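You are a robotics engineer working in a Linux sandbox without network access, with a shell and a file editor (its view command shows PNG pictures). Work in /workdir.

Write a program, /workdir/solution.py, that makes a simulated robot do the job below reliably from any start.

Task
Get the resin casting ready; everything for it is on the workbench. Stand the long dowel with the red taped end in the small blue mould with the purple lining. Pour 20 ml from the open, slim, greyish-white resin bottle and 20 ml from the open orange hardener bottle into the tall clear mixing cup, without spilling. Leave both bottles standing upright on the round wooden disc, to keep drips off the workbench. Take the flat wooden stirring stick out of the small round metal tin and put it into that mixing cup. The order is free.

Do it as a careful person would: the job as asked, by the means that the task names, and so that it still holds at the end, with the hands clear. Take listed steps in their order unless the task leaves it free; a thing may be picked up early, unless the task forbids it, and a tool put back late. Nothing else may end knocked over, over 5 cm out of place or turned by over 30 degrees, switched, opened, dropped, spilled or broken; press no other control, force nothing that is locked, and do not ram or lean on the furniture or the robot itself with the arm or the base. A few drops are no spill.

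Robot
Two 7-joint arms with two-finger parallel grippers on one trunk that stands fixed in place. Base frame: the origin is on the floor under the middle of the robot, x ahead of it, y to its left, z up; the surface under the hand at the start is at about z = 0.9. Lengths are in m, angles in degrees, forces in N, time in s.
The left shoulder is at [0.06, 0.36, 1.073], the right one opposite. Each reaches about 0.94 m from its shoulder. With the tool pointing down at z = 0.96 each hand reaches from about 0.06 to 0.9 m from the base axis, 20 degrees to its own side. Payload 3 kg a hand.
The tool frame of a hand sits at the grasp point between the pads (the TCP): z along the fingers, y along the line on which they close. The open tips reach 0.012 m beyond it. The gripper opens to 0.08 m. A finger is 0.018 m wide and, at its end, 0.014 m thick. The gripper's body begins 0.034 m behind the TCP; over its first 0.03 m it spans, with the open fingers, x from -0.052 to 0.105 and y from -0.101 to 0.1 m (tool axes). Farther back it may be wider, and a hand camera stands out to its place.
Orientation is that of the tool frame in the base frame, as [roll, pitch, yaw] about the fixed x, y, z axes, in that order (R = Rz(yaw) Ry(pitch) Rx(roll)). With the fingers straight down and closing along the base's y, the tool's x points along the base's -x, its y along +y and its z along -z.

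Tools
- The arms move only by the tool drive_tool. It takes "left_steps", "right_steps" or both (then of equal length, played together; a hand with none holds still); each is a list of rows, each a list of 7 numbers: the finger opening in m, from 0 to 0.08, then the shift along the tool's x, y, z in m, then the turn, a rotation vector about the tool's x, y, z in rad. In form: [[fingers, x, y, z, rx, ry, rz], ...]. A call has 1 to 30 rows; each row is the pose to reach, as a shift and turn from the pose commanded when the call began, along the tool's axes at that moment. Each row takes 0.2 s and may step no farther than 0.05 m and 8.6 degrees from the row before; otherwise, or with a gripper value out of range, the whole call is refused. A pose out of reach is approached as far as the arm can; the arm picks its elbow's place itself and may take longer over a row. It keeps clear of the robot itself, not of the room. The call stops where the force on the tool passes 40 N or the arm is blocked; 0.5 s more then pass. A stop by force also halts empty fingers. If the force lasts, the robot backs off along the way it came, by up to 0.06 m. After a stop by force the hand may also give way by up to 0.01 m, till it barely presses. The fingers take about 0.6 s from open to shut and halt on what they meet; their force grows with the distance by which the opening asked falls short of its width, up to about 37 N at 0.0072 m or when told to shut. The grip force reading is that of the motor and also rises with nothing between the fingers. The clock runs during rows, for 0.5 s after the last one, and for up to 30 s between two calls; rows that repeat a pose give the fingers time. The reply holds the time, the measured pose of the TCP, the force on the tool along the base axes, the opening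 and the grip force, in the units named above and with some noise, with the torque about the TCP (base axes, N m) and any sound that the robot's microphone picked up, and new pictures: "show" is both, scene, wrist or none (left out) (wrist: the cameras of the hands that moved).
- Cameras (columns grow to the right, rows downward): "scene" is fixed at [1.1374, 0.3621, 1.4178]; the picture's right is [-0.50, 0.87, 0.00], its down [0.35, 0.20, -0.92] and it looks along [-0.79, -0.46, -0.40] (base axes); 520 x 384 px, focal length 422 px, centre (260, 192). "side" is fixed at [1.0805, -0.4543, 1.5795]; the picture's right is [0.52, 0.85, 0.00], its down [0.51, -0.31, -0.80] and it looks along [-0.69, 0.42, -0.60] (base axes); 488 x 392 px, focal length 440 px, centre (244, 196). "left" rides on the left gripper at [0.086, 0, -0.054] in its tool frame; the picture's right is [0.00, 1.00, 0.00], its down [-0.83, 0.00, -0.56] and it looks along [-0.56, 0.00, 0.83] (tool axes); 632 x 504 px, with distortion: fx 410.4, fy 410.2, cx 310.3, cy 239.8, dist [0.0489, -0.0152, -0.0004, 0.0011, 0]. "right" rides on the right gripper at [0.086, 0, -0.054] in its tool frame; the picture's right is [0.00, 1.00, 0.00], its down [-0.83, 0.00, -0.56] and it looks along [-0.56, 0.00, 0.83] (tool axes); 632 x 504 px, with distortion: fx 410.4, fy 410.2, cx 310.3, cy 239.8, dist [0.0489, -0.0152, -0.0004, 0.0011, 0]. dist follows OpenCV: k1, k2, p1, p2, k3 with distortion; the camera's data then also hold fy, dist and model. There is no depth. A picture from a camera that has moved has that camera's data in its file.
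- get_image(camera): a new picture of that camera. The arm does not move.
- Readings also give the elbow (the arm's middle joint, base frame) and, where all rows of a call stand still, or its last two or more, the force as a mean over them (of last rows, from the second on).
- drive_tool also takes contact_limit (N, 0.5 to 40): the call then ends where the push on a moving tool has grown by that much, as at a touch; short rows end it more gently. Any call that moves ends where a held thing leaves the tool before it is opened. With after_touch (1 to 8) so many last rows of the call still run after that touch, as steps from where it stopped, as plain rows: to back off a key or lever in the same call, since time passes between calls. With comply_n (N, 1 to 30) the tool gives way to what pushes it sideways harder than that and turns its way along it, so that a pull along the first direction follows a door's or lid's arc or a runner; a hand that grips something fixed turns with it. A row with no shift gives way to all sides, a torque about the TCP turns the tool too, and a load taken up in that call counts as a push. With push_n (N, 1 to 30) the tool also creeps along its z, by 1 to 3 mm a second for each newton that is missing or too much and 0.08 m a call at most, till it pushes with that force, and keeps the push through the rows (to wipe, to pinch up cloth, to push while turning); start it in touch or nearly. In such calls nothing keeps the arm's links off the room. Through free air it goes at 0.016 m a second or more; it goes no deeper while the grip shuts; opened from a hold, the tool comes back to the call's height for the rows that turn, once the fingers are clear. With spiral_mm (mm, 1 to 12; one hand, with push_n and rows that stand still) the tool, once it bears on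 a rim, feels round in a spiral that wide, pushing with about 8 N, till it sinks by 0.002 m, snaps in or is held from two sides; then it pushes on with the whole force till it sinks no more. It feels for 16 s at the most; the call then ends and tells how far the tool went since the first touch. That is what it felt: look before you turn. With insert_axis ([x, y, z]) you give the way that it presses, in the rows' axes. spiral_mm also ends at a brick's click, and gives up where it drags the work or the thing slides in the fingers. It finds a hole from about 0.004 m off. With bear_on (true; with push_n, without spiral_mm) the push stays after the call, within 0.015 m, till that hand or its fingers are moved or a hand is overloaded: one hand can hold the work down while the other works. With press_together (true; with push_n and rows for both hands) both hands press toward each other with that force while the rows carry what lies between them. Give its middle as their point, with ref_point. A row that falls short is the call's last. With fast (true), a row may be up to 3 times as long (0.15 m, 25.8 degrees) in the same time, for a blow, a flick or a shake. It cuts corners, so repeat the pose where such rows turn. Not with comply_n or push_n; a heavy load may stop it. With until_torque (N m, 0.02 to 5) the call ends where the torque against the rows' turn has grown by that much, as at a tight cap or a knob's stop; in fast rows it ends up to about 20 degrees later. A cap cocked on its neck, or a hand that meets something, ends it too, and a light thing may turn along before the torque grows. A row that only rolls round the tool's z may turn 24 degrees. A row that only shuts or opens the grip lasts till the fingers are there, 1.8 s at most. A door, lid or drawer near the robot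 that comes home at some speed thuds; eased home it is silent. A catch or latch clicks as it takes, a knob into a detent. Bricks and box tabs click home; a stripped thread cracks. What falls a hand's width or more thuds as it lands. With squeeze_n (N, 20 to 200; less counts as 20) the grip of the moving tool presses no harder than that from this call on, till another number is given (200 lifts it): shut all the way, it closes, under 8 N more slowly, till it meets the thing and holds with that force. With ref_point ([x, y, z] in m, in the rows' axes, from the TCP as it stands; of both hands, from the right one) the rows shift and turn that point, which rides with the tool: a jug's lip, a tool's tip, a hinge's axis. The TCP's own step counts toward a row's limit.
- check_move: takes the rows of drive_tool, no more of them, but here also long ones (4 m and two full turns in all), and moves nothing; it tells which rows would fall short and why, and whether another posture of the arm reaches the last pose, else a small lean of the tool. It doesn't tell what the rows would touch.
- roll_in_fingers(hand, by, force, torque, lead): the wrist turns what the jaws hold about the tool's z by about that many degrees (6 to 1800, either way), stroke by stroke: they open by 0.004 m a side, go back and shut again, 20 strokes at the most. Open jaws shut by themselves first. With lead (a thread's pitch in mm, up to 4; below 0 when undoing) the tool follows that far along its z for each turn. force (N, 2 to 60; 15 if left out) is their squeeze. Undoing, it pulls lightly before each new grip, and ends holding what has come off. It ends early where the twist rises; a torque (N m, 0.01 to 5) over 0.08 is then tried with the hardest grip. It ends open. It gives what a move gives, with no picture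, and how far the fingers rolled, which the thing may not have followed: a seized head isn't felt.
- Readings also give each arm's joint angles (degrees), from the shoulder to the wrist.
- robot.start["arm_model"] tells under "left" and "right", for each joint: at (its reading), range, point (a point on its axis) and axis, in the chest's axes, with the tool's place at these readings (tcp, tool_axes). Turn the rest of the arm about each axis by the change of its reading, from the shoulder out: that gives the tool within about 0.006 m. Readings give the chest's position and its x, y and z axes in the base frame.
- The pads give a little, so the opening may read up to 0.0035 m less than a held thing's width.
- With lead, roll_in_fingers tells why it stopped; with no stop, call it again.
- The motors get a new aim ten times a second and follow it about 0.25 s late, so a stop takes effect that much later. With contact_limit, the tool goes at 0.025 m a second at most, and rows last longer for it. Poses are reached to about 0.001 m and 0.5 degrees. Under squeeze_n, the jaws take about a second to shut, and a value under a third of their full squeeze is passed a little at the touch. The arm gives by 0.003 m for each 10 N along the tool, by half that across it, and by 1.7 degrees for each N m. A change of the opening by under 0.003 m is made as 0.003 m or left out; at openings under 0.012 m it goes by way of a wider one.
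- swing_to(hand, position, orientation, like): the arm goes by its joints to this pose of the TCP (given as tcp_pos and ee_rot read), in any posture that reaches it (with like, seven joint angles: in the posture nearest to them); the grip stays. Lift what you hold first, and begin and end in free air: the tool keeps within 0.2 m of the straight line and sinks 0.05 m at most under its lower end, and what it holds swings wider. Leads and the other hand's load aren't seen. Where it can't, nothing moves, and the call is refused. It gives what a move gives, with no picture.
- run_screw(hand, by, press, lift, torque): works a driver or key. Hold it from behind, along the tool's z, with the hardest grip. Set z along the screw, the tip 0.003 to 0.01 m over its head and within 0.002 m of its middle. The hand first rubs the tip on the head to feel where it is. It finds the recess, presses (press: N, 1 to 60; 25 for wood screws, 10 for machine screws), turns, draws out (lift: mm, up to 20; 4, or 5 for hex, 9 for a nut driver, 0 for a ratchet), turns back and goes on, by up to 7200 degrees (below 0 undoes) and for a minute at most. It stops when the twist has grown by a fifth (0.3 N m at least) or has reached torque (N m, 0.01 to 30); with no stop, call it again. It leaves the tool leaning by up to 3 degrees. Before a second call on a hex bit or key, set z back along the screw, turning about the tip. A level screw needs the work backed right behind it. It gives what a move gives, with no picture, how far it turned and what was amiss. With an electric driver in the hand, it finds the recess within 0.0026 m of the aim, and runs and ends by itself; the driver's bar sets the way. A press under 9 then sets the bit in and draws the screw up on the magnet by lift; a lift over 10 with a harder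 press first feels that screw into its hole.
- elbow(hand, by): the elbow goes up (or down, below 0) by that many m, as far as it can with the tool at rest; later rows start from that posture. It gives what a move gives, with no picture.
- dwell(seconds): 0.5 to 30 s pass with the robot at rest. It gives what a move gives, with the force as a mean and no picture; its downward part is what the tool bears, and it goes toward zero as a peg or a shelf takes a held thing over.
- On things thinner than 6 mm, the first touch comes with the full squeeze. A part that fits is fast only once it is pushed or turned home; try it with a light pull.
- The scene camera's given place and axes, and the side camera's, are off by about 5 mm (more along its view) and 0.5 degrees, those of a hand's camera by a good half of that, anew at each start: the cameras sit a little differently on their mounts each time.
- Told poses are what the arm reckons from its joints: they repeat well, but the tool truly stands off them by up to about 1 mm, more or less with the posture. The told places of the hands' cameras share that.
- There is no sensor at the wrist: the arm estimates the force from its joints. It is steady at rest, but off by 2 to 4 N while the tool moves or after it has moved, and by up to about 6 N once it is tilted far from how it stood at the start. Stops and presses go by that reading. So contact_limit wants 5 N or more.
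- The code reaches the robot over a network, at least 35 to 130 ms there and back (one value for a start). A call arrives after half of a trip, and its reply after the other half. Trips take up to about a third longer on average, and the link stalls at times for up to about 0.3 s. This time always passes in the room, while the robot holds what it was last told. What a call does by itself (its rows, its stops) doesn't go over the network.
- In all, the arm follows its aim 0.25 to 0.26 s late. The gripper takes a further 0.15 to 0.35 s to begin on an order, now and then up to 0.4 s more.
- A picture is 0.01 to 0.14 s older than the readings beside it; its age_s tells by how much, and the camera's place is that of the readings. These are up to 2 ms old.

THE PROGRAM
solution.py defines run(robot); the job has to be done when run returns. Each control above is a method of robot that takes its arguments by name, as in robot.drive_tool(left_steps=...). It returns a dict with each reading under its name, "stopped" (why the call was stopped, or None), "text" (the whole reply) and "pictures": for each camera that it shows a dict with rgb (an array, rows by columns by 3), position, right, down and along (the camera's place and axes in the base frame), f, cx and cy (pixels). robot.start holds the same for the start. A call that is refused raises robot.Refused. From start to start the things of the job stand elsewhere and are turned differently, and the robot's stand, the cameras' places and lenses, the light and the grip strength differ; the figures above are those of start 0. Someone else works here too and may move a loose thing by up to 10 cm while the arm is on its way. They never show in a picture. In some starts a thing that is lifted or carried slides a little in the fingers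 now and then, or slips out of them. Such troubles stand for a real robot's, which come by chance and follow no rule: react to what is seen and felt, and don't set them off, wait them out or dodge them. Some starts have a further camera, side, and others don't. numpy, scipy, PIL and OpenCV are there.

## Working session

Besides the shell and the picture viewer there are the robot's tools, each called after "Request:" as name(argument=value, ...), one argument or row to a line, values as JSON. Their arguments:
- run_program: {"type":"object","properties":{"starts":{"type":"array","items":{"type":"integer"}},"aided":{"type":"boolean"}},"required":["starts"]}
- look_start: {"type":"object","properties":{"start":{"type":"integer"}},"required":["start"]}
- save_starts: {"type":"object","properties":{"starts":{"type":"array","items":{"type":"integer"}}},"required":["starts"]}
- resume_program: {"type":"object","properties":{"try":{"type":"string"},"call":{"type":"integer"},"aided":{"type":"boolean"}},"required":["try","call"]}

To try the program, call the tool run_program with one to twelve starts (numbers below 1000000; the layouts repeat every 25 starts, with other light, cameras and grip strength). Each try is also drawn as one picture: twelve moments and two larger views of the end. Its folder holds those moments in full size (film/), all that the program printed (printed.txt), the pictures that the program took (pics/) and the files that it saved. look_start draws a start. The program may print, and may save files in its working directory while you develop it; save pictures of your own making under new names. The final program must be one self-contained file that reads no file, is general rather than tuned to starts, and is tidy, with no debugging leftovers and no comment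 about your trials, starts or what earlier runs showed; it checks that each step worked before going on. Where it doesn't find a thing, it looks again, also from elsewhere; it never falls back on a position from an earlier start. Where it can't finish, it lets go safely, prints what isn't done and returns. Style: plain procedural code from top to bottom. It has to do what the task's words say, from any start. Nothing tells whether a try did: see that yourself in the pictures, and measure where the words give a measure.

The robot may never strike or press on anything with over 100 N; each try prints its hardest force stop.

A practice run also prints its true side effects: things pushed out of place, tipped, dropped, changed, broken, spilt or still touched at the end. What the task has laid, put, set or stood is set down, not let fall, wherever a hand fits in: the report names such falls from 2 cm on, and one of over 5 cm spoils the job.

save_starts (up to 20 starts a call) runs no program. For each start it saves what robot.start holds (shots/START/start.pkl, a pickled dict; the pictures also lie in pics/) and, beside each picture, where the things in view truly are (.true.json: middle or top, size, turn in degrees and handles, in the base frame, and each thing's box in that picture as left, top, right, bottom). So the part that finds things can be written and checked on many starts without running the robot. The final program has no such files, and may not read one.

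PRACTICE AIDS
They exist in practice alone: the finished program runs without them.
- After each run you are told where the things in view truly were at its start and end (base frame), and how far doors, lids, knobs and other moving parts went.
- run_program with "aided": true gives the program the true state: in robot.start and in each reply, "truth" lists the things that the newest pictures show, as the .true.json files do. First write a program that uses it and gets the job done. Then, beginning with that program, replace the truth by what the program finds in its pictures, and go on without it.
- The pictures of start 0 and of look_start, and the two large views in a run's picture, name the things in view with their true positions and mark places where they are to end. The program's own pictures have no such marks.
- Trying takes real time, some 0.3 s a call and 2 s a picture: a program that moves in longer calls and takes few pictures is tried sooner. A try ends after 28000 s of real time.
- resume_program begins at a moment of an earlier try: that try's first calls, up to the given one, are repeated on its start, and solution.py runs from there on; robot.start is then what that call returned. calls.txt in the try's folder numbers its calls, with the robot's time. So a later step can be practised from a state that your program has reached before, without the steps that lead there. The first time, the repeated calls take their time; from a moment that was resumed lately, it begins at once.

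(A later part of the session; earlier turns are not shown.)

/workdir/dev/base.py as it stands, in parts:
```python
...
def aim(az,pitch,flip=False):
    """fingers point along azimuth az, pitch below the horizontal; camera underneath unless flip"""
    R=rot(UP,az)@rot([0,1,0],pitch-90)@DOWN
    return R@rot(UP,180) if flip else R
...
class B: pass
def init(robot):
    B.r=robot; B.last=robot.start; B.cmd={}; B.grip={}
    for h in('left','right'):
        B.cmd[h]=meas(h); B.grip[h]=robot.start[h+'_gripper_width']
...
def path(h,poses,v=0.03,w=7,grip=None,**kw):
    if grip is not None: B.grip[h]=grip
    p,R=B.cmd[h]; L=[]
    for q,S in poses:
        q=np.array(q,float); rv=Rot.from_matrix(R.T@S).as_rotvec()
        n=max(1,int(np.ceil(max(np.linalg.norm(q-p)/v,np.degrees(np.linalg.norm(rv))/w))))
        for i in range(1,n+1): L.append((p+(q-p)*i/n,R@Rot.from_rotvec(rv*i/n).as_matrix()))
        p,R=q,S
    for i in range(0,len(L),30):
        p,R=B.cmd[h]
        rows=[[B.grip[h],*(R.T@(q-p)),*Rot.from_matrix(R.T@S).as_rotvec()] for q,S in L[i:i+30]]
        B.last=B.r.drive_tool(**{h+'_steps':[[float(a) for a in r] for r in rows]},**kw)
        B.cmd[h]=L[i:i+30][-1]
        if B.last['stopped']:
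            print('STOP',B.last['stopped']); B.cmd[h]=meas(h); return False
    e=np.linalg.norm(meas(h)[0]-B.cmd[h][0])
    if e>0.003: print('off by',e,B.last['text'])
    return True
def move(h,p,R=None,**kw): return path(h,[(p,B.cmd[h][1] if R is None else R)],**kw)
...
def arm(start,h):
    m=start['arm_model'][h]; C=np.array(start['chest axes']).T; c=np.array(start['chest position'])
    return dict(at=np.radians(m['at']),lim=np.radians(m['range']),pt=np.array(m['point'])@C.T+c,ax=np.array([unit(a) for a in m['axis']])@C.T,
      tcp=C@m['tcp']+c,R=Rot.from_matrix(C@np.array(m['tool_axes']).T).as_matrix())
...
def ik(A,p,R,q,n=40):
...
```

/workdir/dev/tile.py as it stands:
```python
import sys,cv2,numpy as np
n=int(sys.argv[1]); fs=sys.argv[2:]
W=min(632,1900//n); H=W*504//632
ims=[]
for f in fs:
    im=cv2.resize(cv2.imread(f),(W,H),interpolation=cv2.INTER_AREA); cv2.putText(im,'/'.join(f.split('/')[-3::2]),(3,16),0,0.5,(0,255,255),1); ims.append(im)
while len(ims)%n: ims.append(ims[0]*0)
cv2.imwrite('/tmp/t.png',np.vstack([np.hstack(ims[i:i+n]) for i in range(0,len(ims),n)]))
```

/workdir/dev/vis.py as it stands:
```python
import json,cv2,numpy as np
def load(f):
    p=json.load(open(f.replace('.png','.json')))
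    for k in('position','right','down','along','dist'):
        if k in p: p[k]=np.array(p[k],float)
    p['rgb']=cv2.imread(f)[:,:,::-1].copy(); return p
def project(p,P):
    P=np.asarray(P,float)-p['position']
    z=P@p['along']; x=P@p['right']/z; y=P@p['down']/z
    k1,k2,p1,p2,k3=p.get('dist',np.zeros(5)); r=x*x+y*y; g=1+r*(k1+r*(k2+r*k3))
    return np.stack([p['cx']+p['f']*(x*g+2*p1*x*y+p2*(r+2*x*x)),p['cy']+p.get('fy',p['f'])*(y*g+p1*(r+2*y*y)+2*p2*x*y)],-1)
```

View /tmp/t.png

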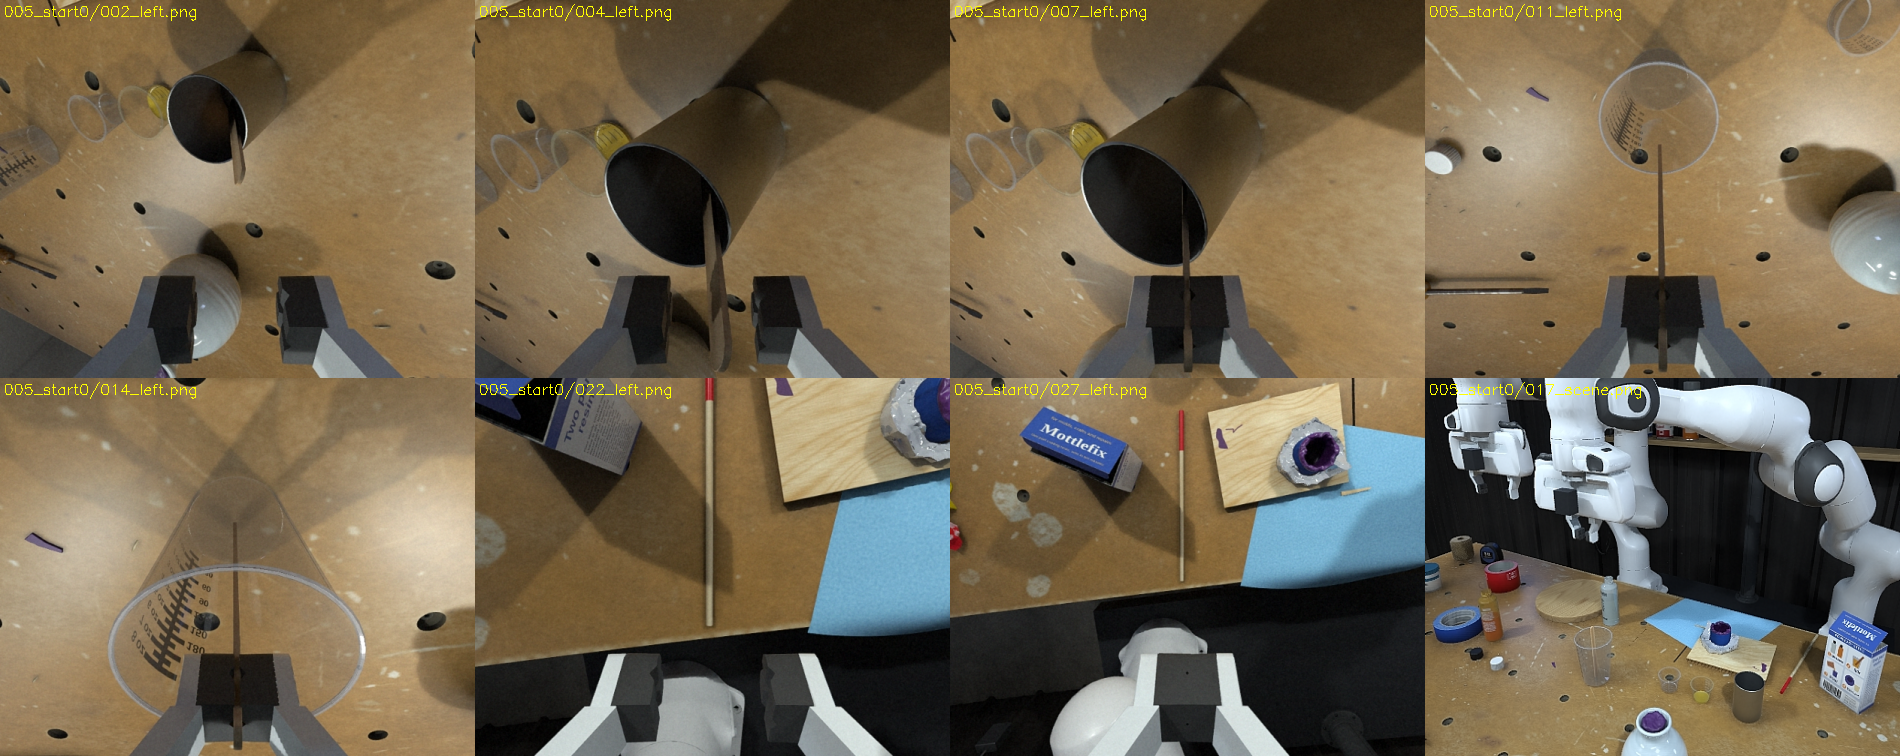

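```bash
cd /workdir
cat > /tmp/a.py <<'E'
import sys; sys.path.insert(0,'dev')
from vis import *
o=[]
for n in('007','014','065','020'):
    im=load(f'runs/004_start0/pics/{n}_right.png')['rgb'].astype(np.float32)[:,180:460]
    L=np.log(cv2.GaussianBlur(im,(0,0),1.2)+4)
    g=L[...,1]-(L[...,0]+L[...,2])/2; g2=L[...,1]-L[...,2]
    o.append(np.vstack([np.clip(128+(g-0.03)*2000,0,255),np.clip(128+g2*1200,0,255)]))
cv2.imwrite('/tmp/t.png',np.hstack(o))
E
python3 /tmp/a.py
```

```text
[ WARN:0@0.090] global loadsave.cpp:1063 imwrite_ Unsupported depth image for selected encoder is fallbacked to CV_8U.
```

View /tmp/t.png

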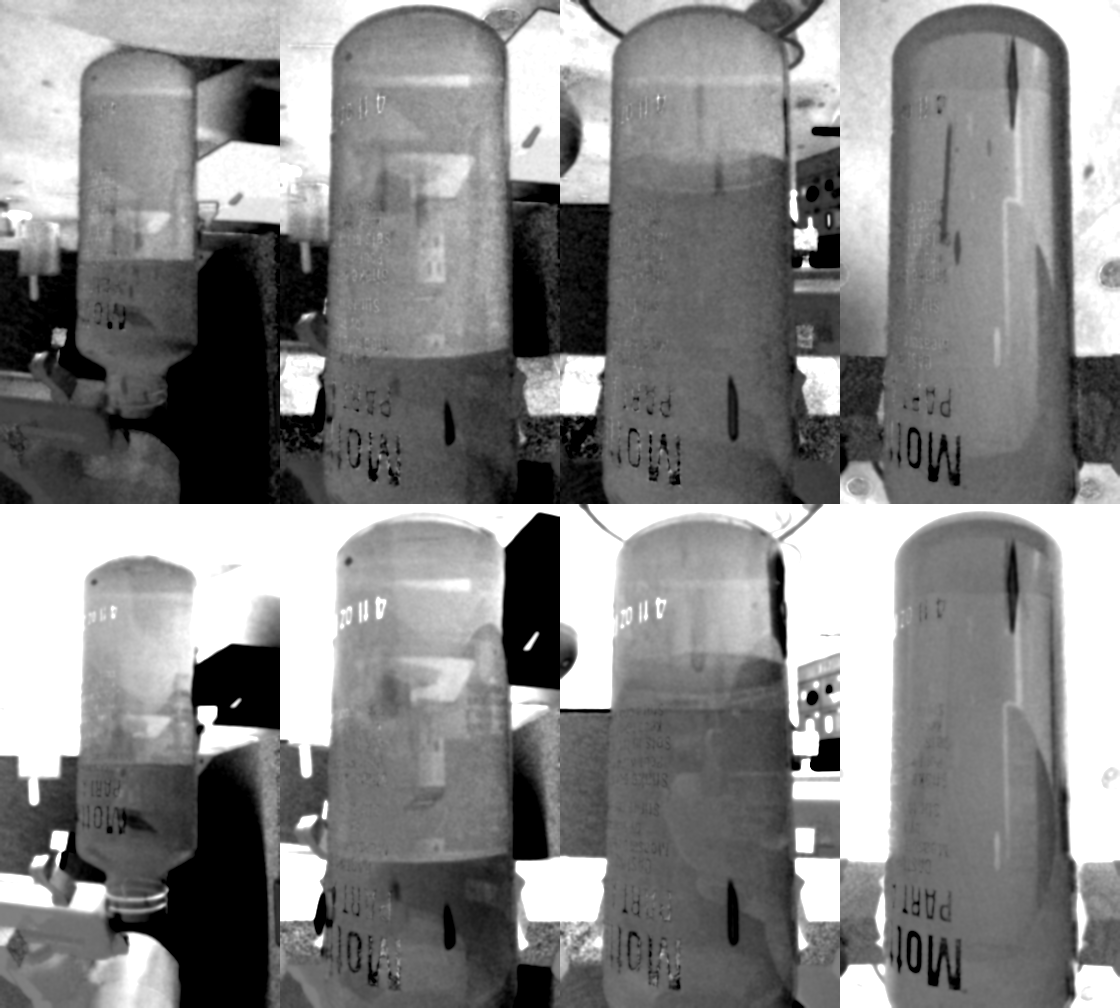

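```bash
cd /workdir; cat > dev/e4.py <<'E'
def run(robot):
    init(robot); h='right'; A=arm(robot.start,h); q=A['at']; log=[]
    W=[([0.5,-0.2,1.25],0,90),([0.45,-0.3,1.25],60,70),([0.45,-0.3,1.15],120,40),([0.4,-0.35,1.1],150,40),([0.6,-0.15,1.2],100,40),([0.6,-0.15,1.15],100,90),([0.6,-0.15,1.15],100,130),([0.6,-0.15,1.2],100,40),
       ([0.75,-0.15,1.2],30,40),([0.8,-0.15,1.1],10,40),([0.65,-0.1,1.2],40,40),([0.65,-0.1,1.15],40,90),([0.65,-0.1,1.15],40,130),([0.65,-0.1,1.2],40,40),([0.4,-0.35,1.15],110,40)]
    p0,a0,t0=B.cmd[h][0],0,90
    for p,a,t in W:
        L=[(np.array(p0)+(np.array(p)-p0)*k,aim(a0+(a-a0)*k,t0+(t-t0)*k)) for k in np.linspace(0.1,1,10)]
        path(h,L); q0=q
        for P,R in L:
            q2=ik(A,P,R,q); q=q if q2 is None else q2
        print(np.round(np.degrees(q)),B.last[h+'_joint angles'])
        log.append((L,B.last[h+'_joint angles']))
        q=np.radians(B.last[h+'_joint angles'])
        p0,a0,t0=np.array(p),a,t
    robot.dwell(seconds=5); r=robot.dwell(seconds=1);print(r[h+'_joint angles'])
    r=robot.check_move(right_steps=[[0.08,0,0,0.3,0,0,0],[0.08,0,0,0.9,0,0,0]]); print({k:v for k,v in r.items() if k!='truth'})
    pickle.dump(log,open('log.pkl','wb'))
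E
sed -i "s/print('off by',e,B.last\['text'\])/print('off by',e)/" dev/base.py
cat dev/base.py dev/e4.py > solution.py
```

```text
(no output)
```

Request:
run_program(
  starts=[0],
  aided=true,
)

```text
start 0: the program ran to its end; ended at 55 s after 18 calls; force stops 0; side effects: none; picture: runs/006_start0/film.png
truly, at the start (base frame, m): taped dowel middle [0.362, 0.282, 0.903], turned -7.0 degrees; silicone mould middle [0.398, 0.103, 0.931], turned 90.0 degrees; resin bottle middle [0.436, -0.185, 0.96], turned 2.0 degrees; mixing cup middle [0.623, -0.085, 0.947], turned 90.0 degrees; round table top middle [0.4, -0.337, 0.909], turned -4.0 degrees; hardener bottle middle [0.629, -0.399, 0.96], turned -150.0 degrees; stirring stick middle [0.571, 0.231, 0.954], turned 85.0 degrees; bottle cap middle [0.7, -0.3, 0.908], turned 90.0 degrees; bottle cap middle [0.7, -0.37, 0.908], turned 90.0 degrees; resin box lid middle [0.424, 0.379, 1.042], turned to 36.5 degrees (shut 0.0, open 170.0); putty scrap middle [0.636, -0.194, 0.901], turned 62.0 degrees; masking tape middle [0.65, -0.5, 0.917], turned 90.0 degrees; stick tin middle [0.56, 0.22, 0.934], turned 90.0 degrees; putty plug middle [0.771, 0.145, 1.007], turned 90.0 degrees; measuring cup middle [0.569, 0.132, 0.916], turned -120.0 degrees; crumpled cling film middle [0.398, 0.098, 0.918]
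truly, at the end (base frame, m): taped dowel middle [0.362, 0.282, 0.903], turned -7.0 degrees; silicone mould middle [0.398, 0.103, 0.931], turned 90.0 degrees; resin bottle middle [0.436, -0.185, 0.96], turned 2.0 degrees; mixing cup middle [0.623, -0.085, 0.947], turned 90.0 degrees; round table top middle [0.4, -0.337, 0.909], turned -4.0 degrees; hardener bottle middle [0.629, -0.399, 0.96], turned -150.0 degrees; stirring stick middle [0.571, 0.231, 0.954], turned 85.0 degrees; sheathing tape middle [0.43, -0.6, 0.93], turned 90.0 degrees; putty scrap middle [0.636, -0.194, 0.901], turned 62.0 degrees; masking tape middle [0.65, -0.5, 0.917], turned 90.0 degrees; bottle cap middle [0.7, -0.37, 0.908], turned 90.0 degrees; bottle cap middle [0.7, -0.3, 0.908], turned 90.0 degrees; resin box lid middle [0.424, 0.379, 1.042], turned to 36.5 degrees (shut 0.0, open 170.0); stick tin middle [0.56, 0.22, 0.934], turned 90.0 degrees; putty plug middle [0.771, 0.145, 1.007], turned 90.0 degrees; wood splint middle [0.343, 0.034, 0.902], turned 94.0 degrees
truly, parts that move: resin box lid turns from 0 (shut) to 170 (open) degrees: 36.5 at the start, 36.5 to 36.5 on the way, 36.5 at the end
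[ 10. -16.   9. 110.   2.  86.  18.] [9.7, -16.3, 8.7, 109.7, 2.4, 86.4, 18.0]
[ 20. -38. -14. 131.   7.  74. -53.] [20.4, -38.0, -13.9, 131.2, 7.4, 73.4, -53.2]
[  50.  -22.  -53.  126.   25.   94. -122.] [48.9, -22.2, -52.8, 126.2, 25.5, 93.6, -122.0]
[  56.  -16.  -61.  125.   10.  107. -149.] [56.6, -16.3, -61.7, 124.8, 10.2, 107.2, -149.1]
[  63.    4.  -58.  105.   53.   84. -107.] [60.3, 3.2, -55.3, 105.1, 52.7, 83.4, -106.3]
[ 70.   5. -51. 103.   4.  74. -82.] [67.9, 4.5, -48.3, 102.9, 3.4, 74.0, -81.5]
[ 76.  16. -48.  96. -26.  87. -68.] [80.1, 17.5, -53.8, 96.1, -23.9, 86.1, -69.3]
[  62.    4.  -57.  105.   53.   84. -107.] [58.8, 3.3, -53.9, 105.0, 52.9, 83.5, -106.7]
[ 67.  15. -53. 105.  53.  24. -51.] [70.8, 16.3, -58.2, 104.1, 56.2, 26.1, -52.8]
[ 65.  38. -55.  98.  65.  15. -37.] [65.4, 37.5, -54.8, 98.0, 64.9, 15.5, -36.6]
[ 87.  -9. -61. 124.  21.  13. -36.] [84.4, -8.4, -58.1, 123.5, 23.4, 13.6, -37.2]
[ 67.  24. -54.  86.  19.  81. -28.] [68.4, 23.9, -55.5, 85.8, 19.6, 80.7, -27.8]
[ 47.  48. -48.  43.  23. 120. -28.] [38.2, 54.3, -42.2, 26.9, 22.9, 129.1, -25.3]
off by 0.013968536072187367
[ 94. -12. -68. 124.  12.  13. -29.] [103.4, -21.6, -70.5, 130.1, 37.1, -7.2, -57.6]
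off by 0.08213099293202279
[ 57. -59. -61. 138.   2.  85. -94.] [55.9, -62.4, -70.9, 148.5, -1.7, 70.3, -108.8]
[56.0, -62.3, -70.9, 148.4, -1.6, 70.3, -108.7]
{'stopped': None, 'text': 'every row is in reach', 'every row is in reach': '', 'pictures': {}}
```

```bash
cd /workdir
cat > dev/e5.py <<'E'
def run(robot):
    init(robot)
    move('left',[0.35,0.55,1.35],aim(0,90),v=0.045,w=8)
    for h,s in(('right',-1),('left',1)):
        V=[(0.42,0.42,0,110),(0.62,0.38,0,100),(0.55,0.42,-90,90),(0.62,0.05,0,100),(0.55,0.05,70,90),(0.42,0.05,0,110)] if s<0 else \
          [(0.38,0.52,0,115),(0.6,0.45,0,110),(0.42,0.55,-90,95),(0.6,0.15,0,105),(0.42,0.15,70,95),(0.38,0.2,0,115)]
        for x,y,az,t in V:
            move(h,[x,s*y,1.25],aim(s*az,t),v=0.045,w=8,show='wrist'); print(h,B.last[h+'_joint angles'])
        move(h,[0.35,s*0.55,1.35],aim(0,90),v=0.045,w=8)
E
cat dev/base.py dev/e5.py > solution.py
```

```text
(no output)
```

Request:
run_program(
  starts=[3],
)

```text
start 3: the program ran to its end; ended at 36 s after 15 calls; force stops 0; side effects: none; picture: runs/007_start3/film.png
truly, at the start (base frame, m): taped dowel middle [0.507, 0.319, 0.903], turned -91.0 degrees; silicone mould middle [0.398, 0.053, 0.931], turned 90.0 degrees; resin bottle middle [0.489, -0.223, 0.96], turned -160.0 degrees; mixing cup middle [0.717, -0.12, 0.947], turned 100.0 degrees; round table top middle [0.373, -0.419, 0.909], turned 42.0 degrees; hardener bottle middle [0.603, -0.372, 0.96], turned 99.0 degrees; stirring stick middle [0.571, 0.181, 0.954], turned 85.0 degrees; resin box lid middle [0.424, 0.329, 1.042], turned to 36.5 degrees (shut 0.0, open 170.0); stick tin middle [0.56, 0.17, 0.934], turned 90.0 degrees; crumpled cling film middle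 [0.398, 0.048, 0.918]; plywood offcut middle [0.415, 0.091, 0.906], turned 94.0 degrees; measuring cup middle [0.569, 0.082, 0.916], turned -120.0 degrees; resin box middle [0.423, 0.329, 0.963], turned 60.0 degrees; measuring cup middle [0.575, 0.014, 0.916], turned 110.0 degrees; putty plug middle [0.771, 0.095, 1.007], turned 90.0 degrees
truly, at the end (base frame, m): taped dowel middle [0.507, 0.319, 0.903], turned -91.0 degrees; silicone mould middle [0.398, 0.053, 0.931], turned 90.0 degrees; resin bottle middle [0.489, -0.223, 0.96], turned -160.0 degrees; mixing cup middle [0.717, -0.12, 0.947], turned 100.0 degrees; round table top middle [0.373, -0.419, 0.909], turned 42.0 degrees; hardener bottle middle [0.603, -0.372, 0.96], turned 99.0 degrees; stirring stick middle [0.571, 0.181, 0.954], turned 85.0 degrees; resin box lid middle [0.424, 0.329, 1.042], turned to 36.5 degrees (shut 0.0, open 170.0); sheathing tape middle [0.43, -0.65, 0.93], turned 90.0 degrees; tape scrap middle [0.355, 0.571, 0.911], turned 26.0 degrees; paint stand middle [0.409, 0.586, 0.925], turned 24.0 degrees; paint stand middle [0.259, 0.638, 0.925], turned 82.0 degrees
truly, parts that move: resin box lid turns from 0 (shut) to 170 (open) degrees: 36.5 at the start, 36.5 to 36.5 on the way, 36.5 at the end
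right [1.4, -20.7, -7.3, 111.4, -4.4, 109.1, -5.7]
right [3.0, 9.0, -5.5, 79.0, 0.3, 102.4, -2.3]
right [2.5, -11.8, -8.5, 105.3, -1.5, 86.3, -96.0]
right [22.3, 29.1, 8.7, 49.6, 0.8, 110.1, 30.5]
right [28.1, 4.1, 4.5, 87.1, -0.4, 88.6, 102.6]
right [28.8, -4.1, 6.1, 95.2, 12.1, 105.1, 36.2]
left [5.7, -21.3, -21.0, 110.6, -13.9, 113.7, -15.2]
left [7.0, 15.3, -18.9, 70.2, 0.7, 114.8, -11.8]
left [11.3, -32.7, -26.8, 120.6, -19.1, 88.3, -101.8]
left [18.3, 16.8, 1.5, 67.4, 4.5, 109.9, 21.1]
left [19.3, -25.7, 6.5, 118.6, 8.0, 86.5, 94.8]
left [29.4, -20.0, -7.0, 111.3, 7.7, 111.4, 24.4]
```

```bash
cd /workdir; python3 dev/tile.py 4 $(ls runs/007_start3/pics/*.png | grep -v 000_)
```

```text
(no output)
```

View /tmp/t.png

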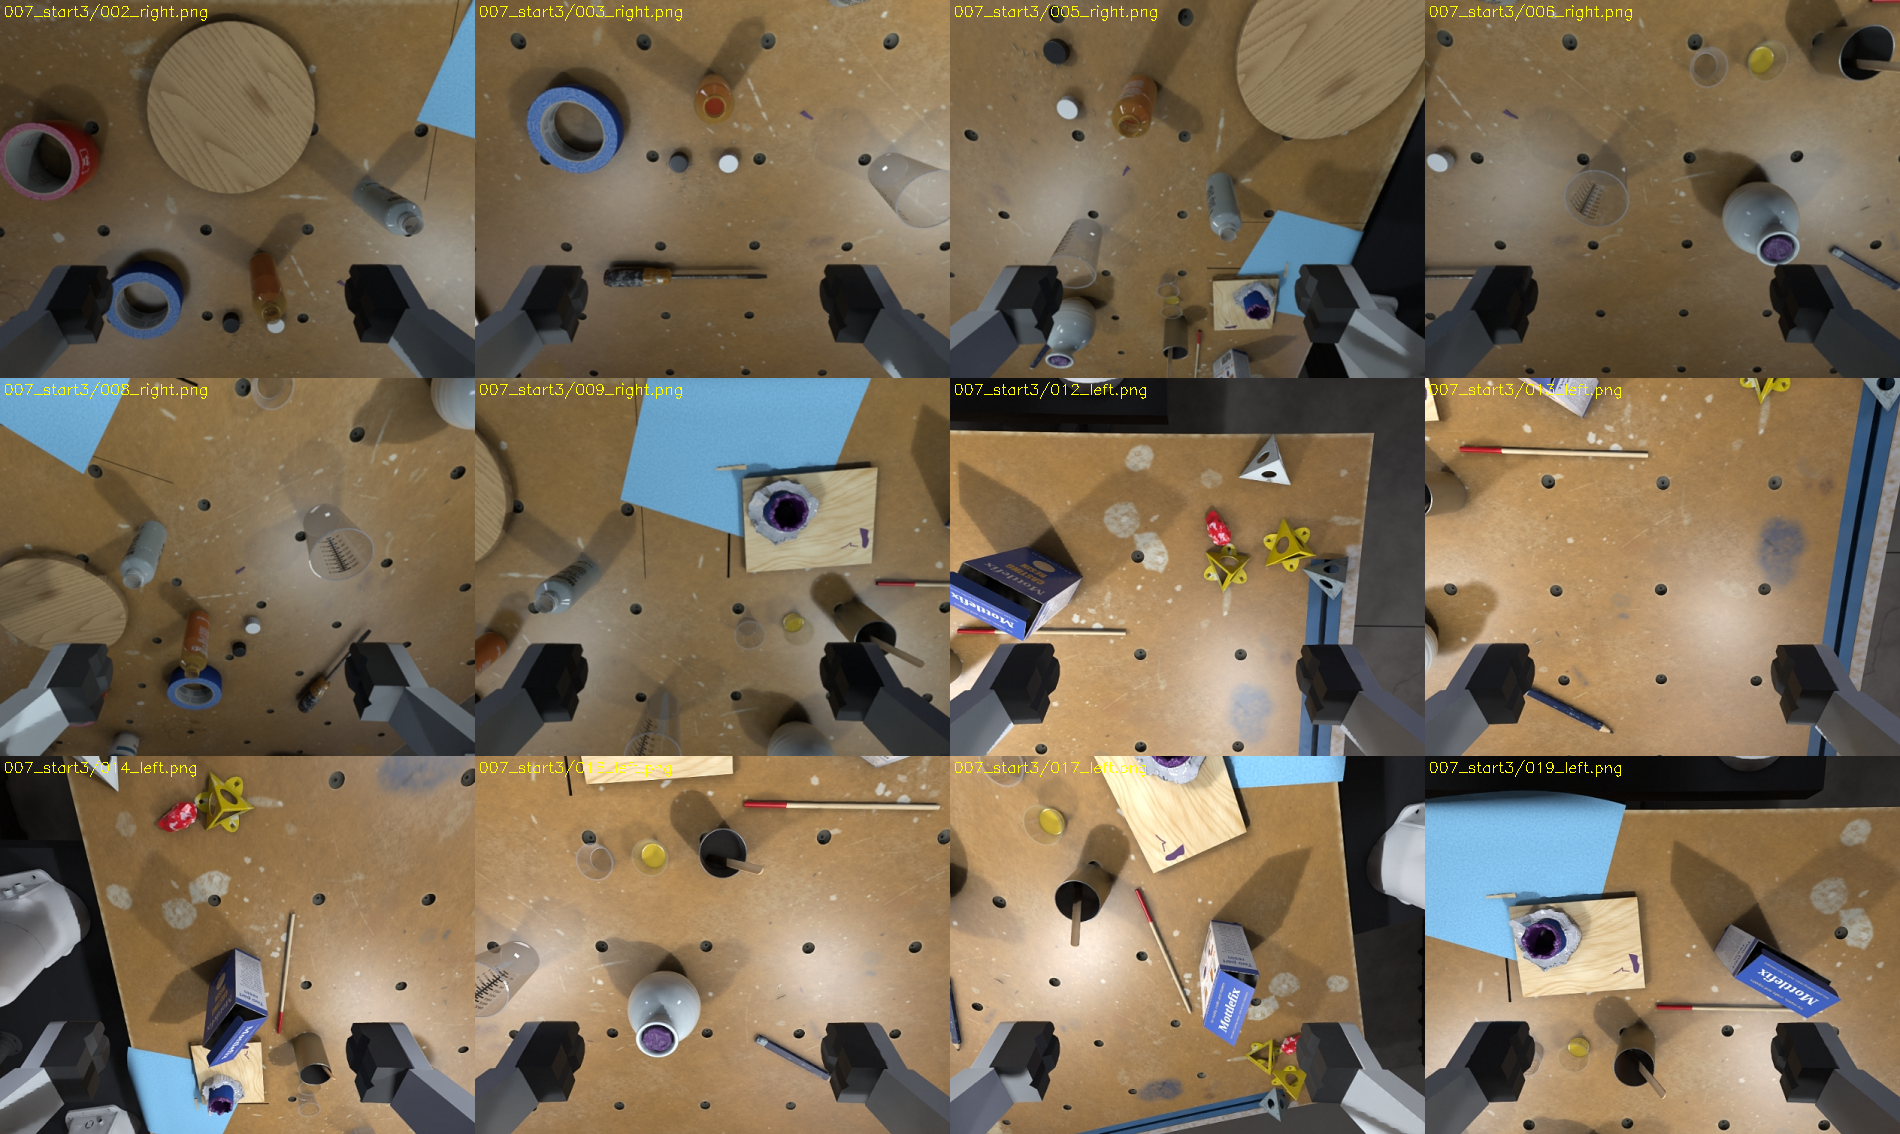

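```bash
cd /workdir; cat > dev/e5.py <<'E'
def run(robot):
    init(robot)
    move('left',[0.35,0.55,1.35],aim(0,90),v=0.045,w=8)
    for h,s in(('right',-1),('left',1)):
        V=[(0.42,0.38,0,110),(0.58,0.32,0,100),(0.52,0.42,-90,90),(0.58,0.05,0,105),(0.52,0.05,70,90),(0.42,0.1,0,110)] if s<0 else \
          [(0.40,0.45,0,115),(0.56,0.35,0,115),(0.45,0.48,-90,100),(0.56,0.1,0,105),(0.42,0.2,70,100),(0.40,0.2,0,115)]
        for x,y,az,t in V:
            move(h,[x,s*y,1.28],aim(s*az,t),v=0.045,w=8,show='wrist')
        move(h,[0.35,s*0.55,1.35],aim(0,90),v=0.045,w=8)
E
cat dev/base.py dev/e5.py > solution.py
```

```text
(no output)
```

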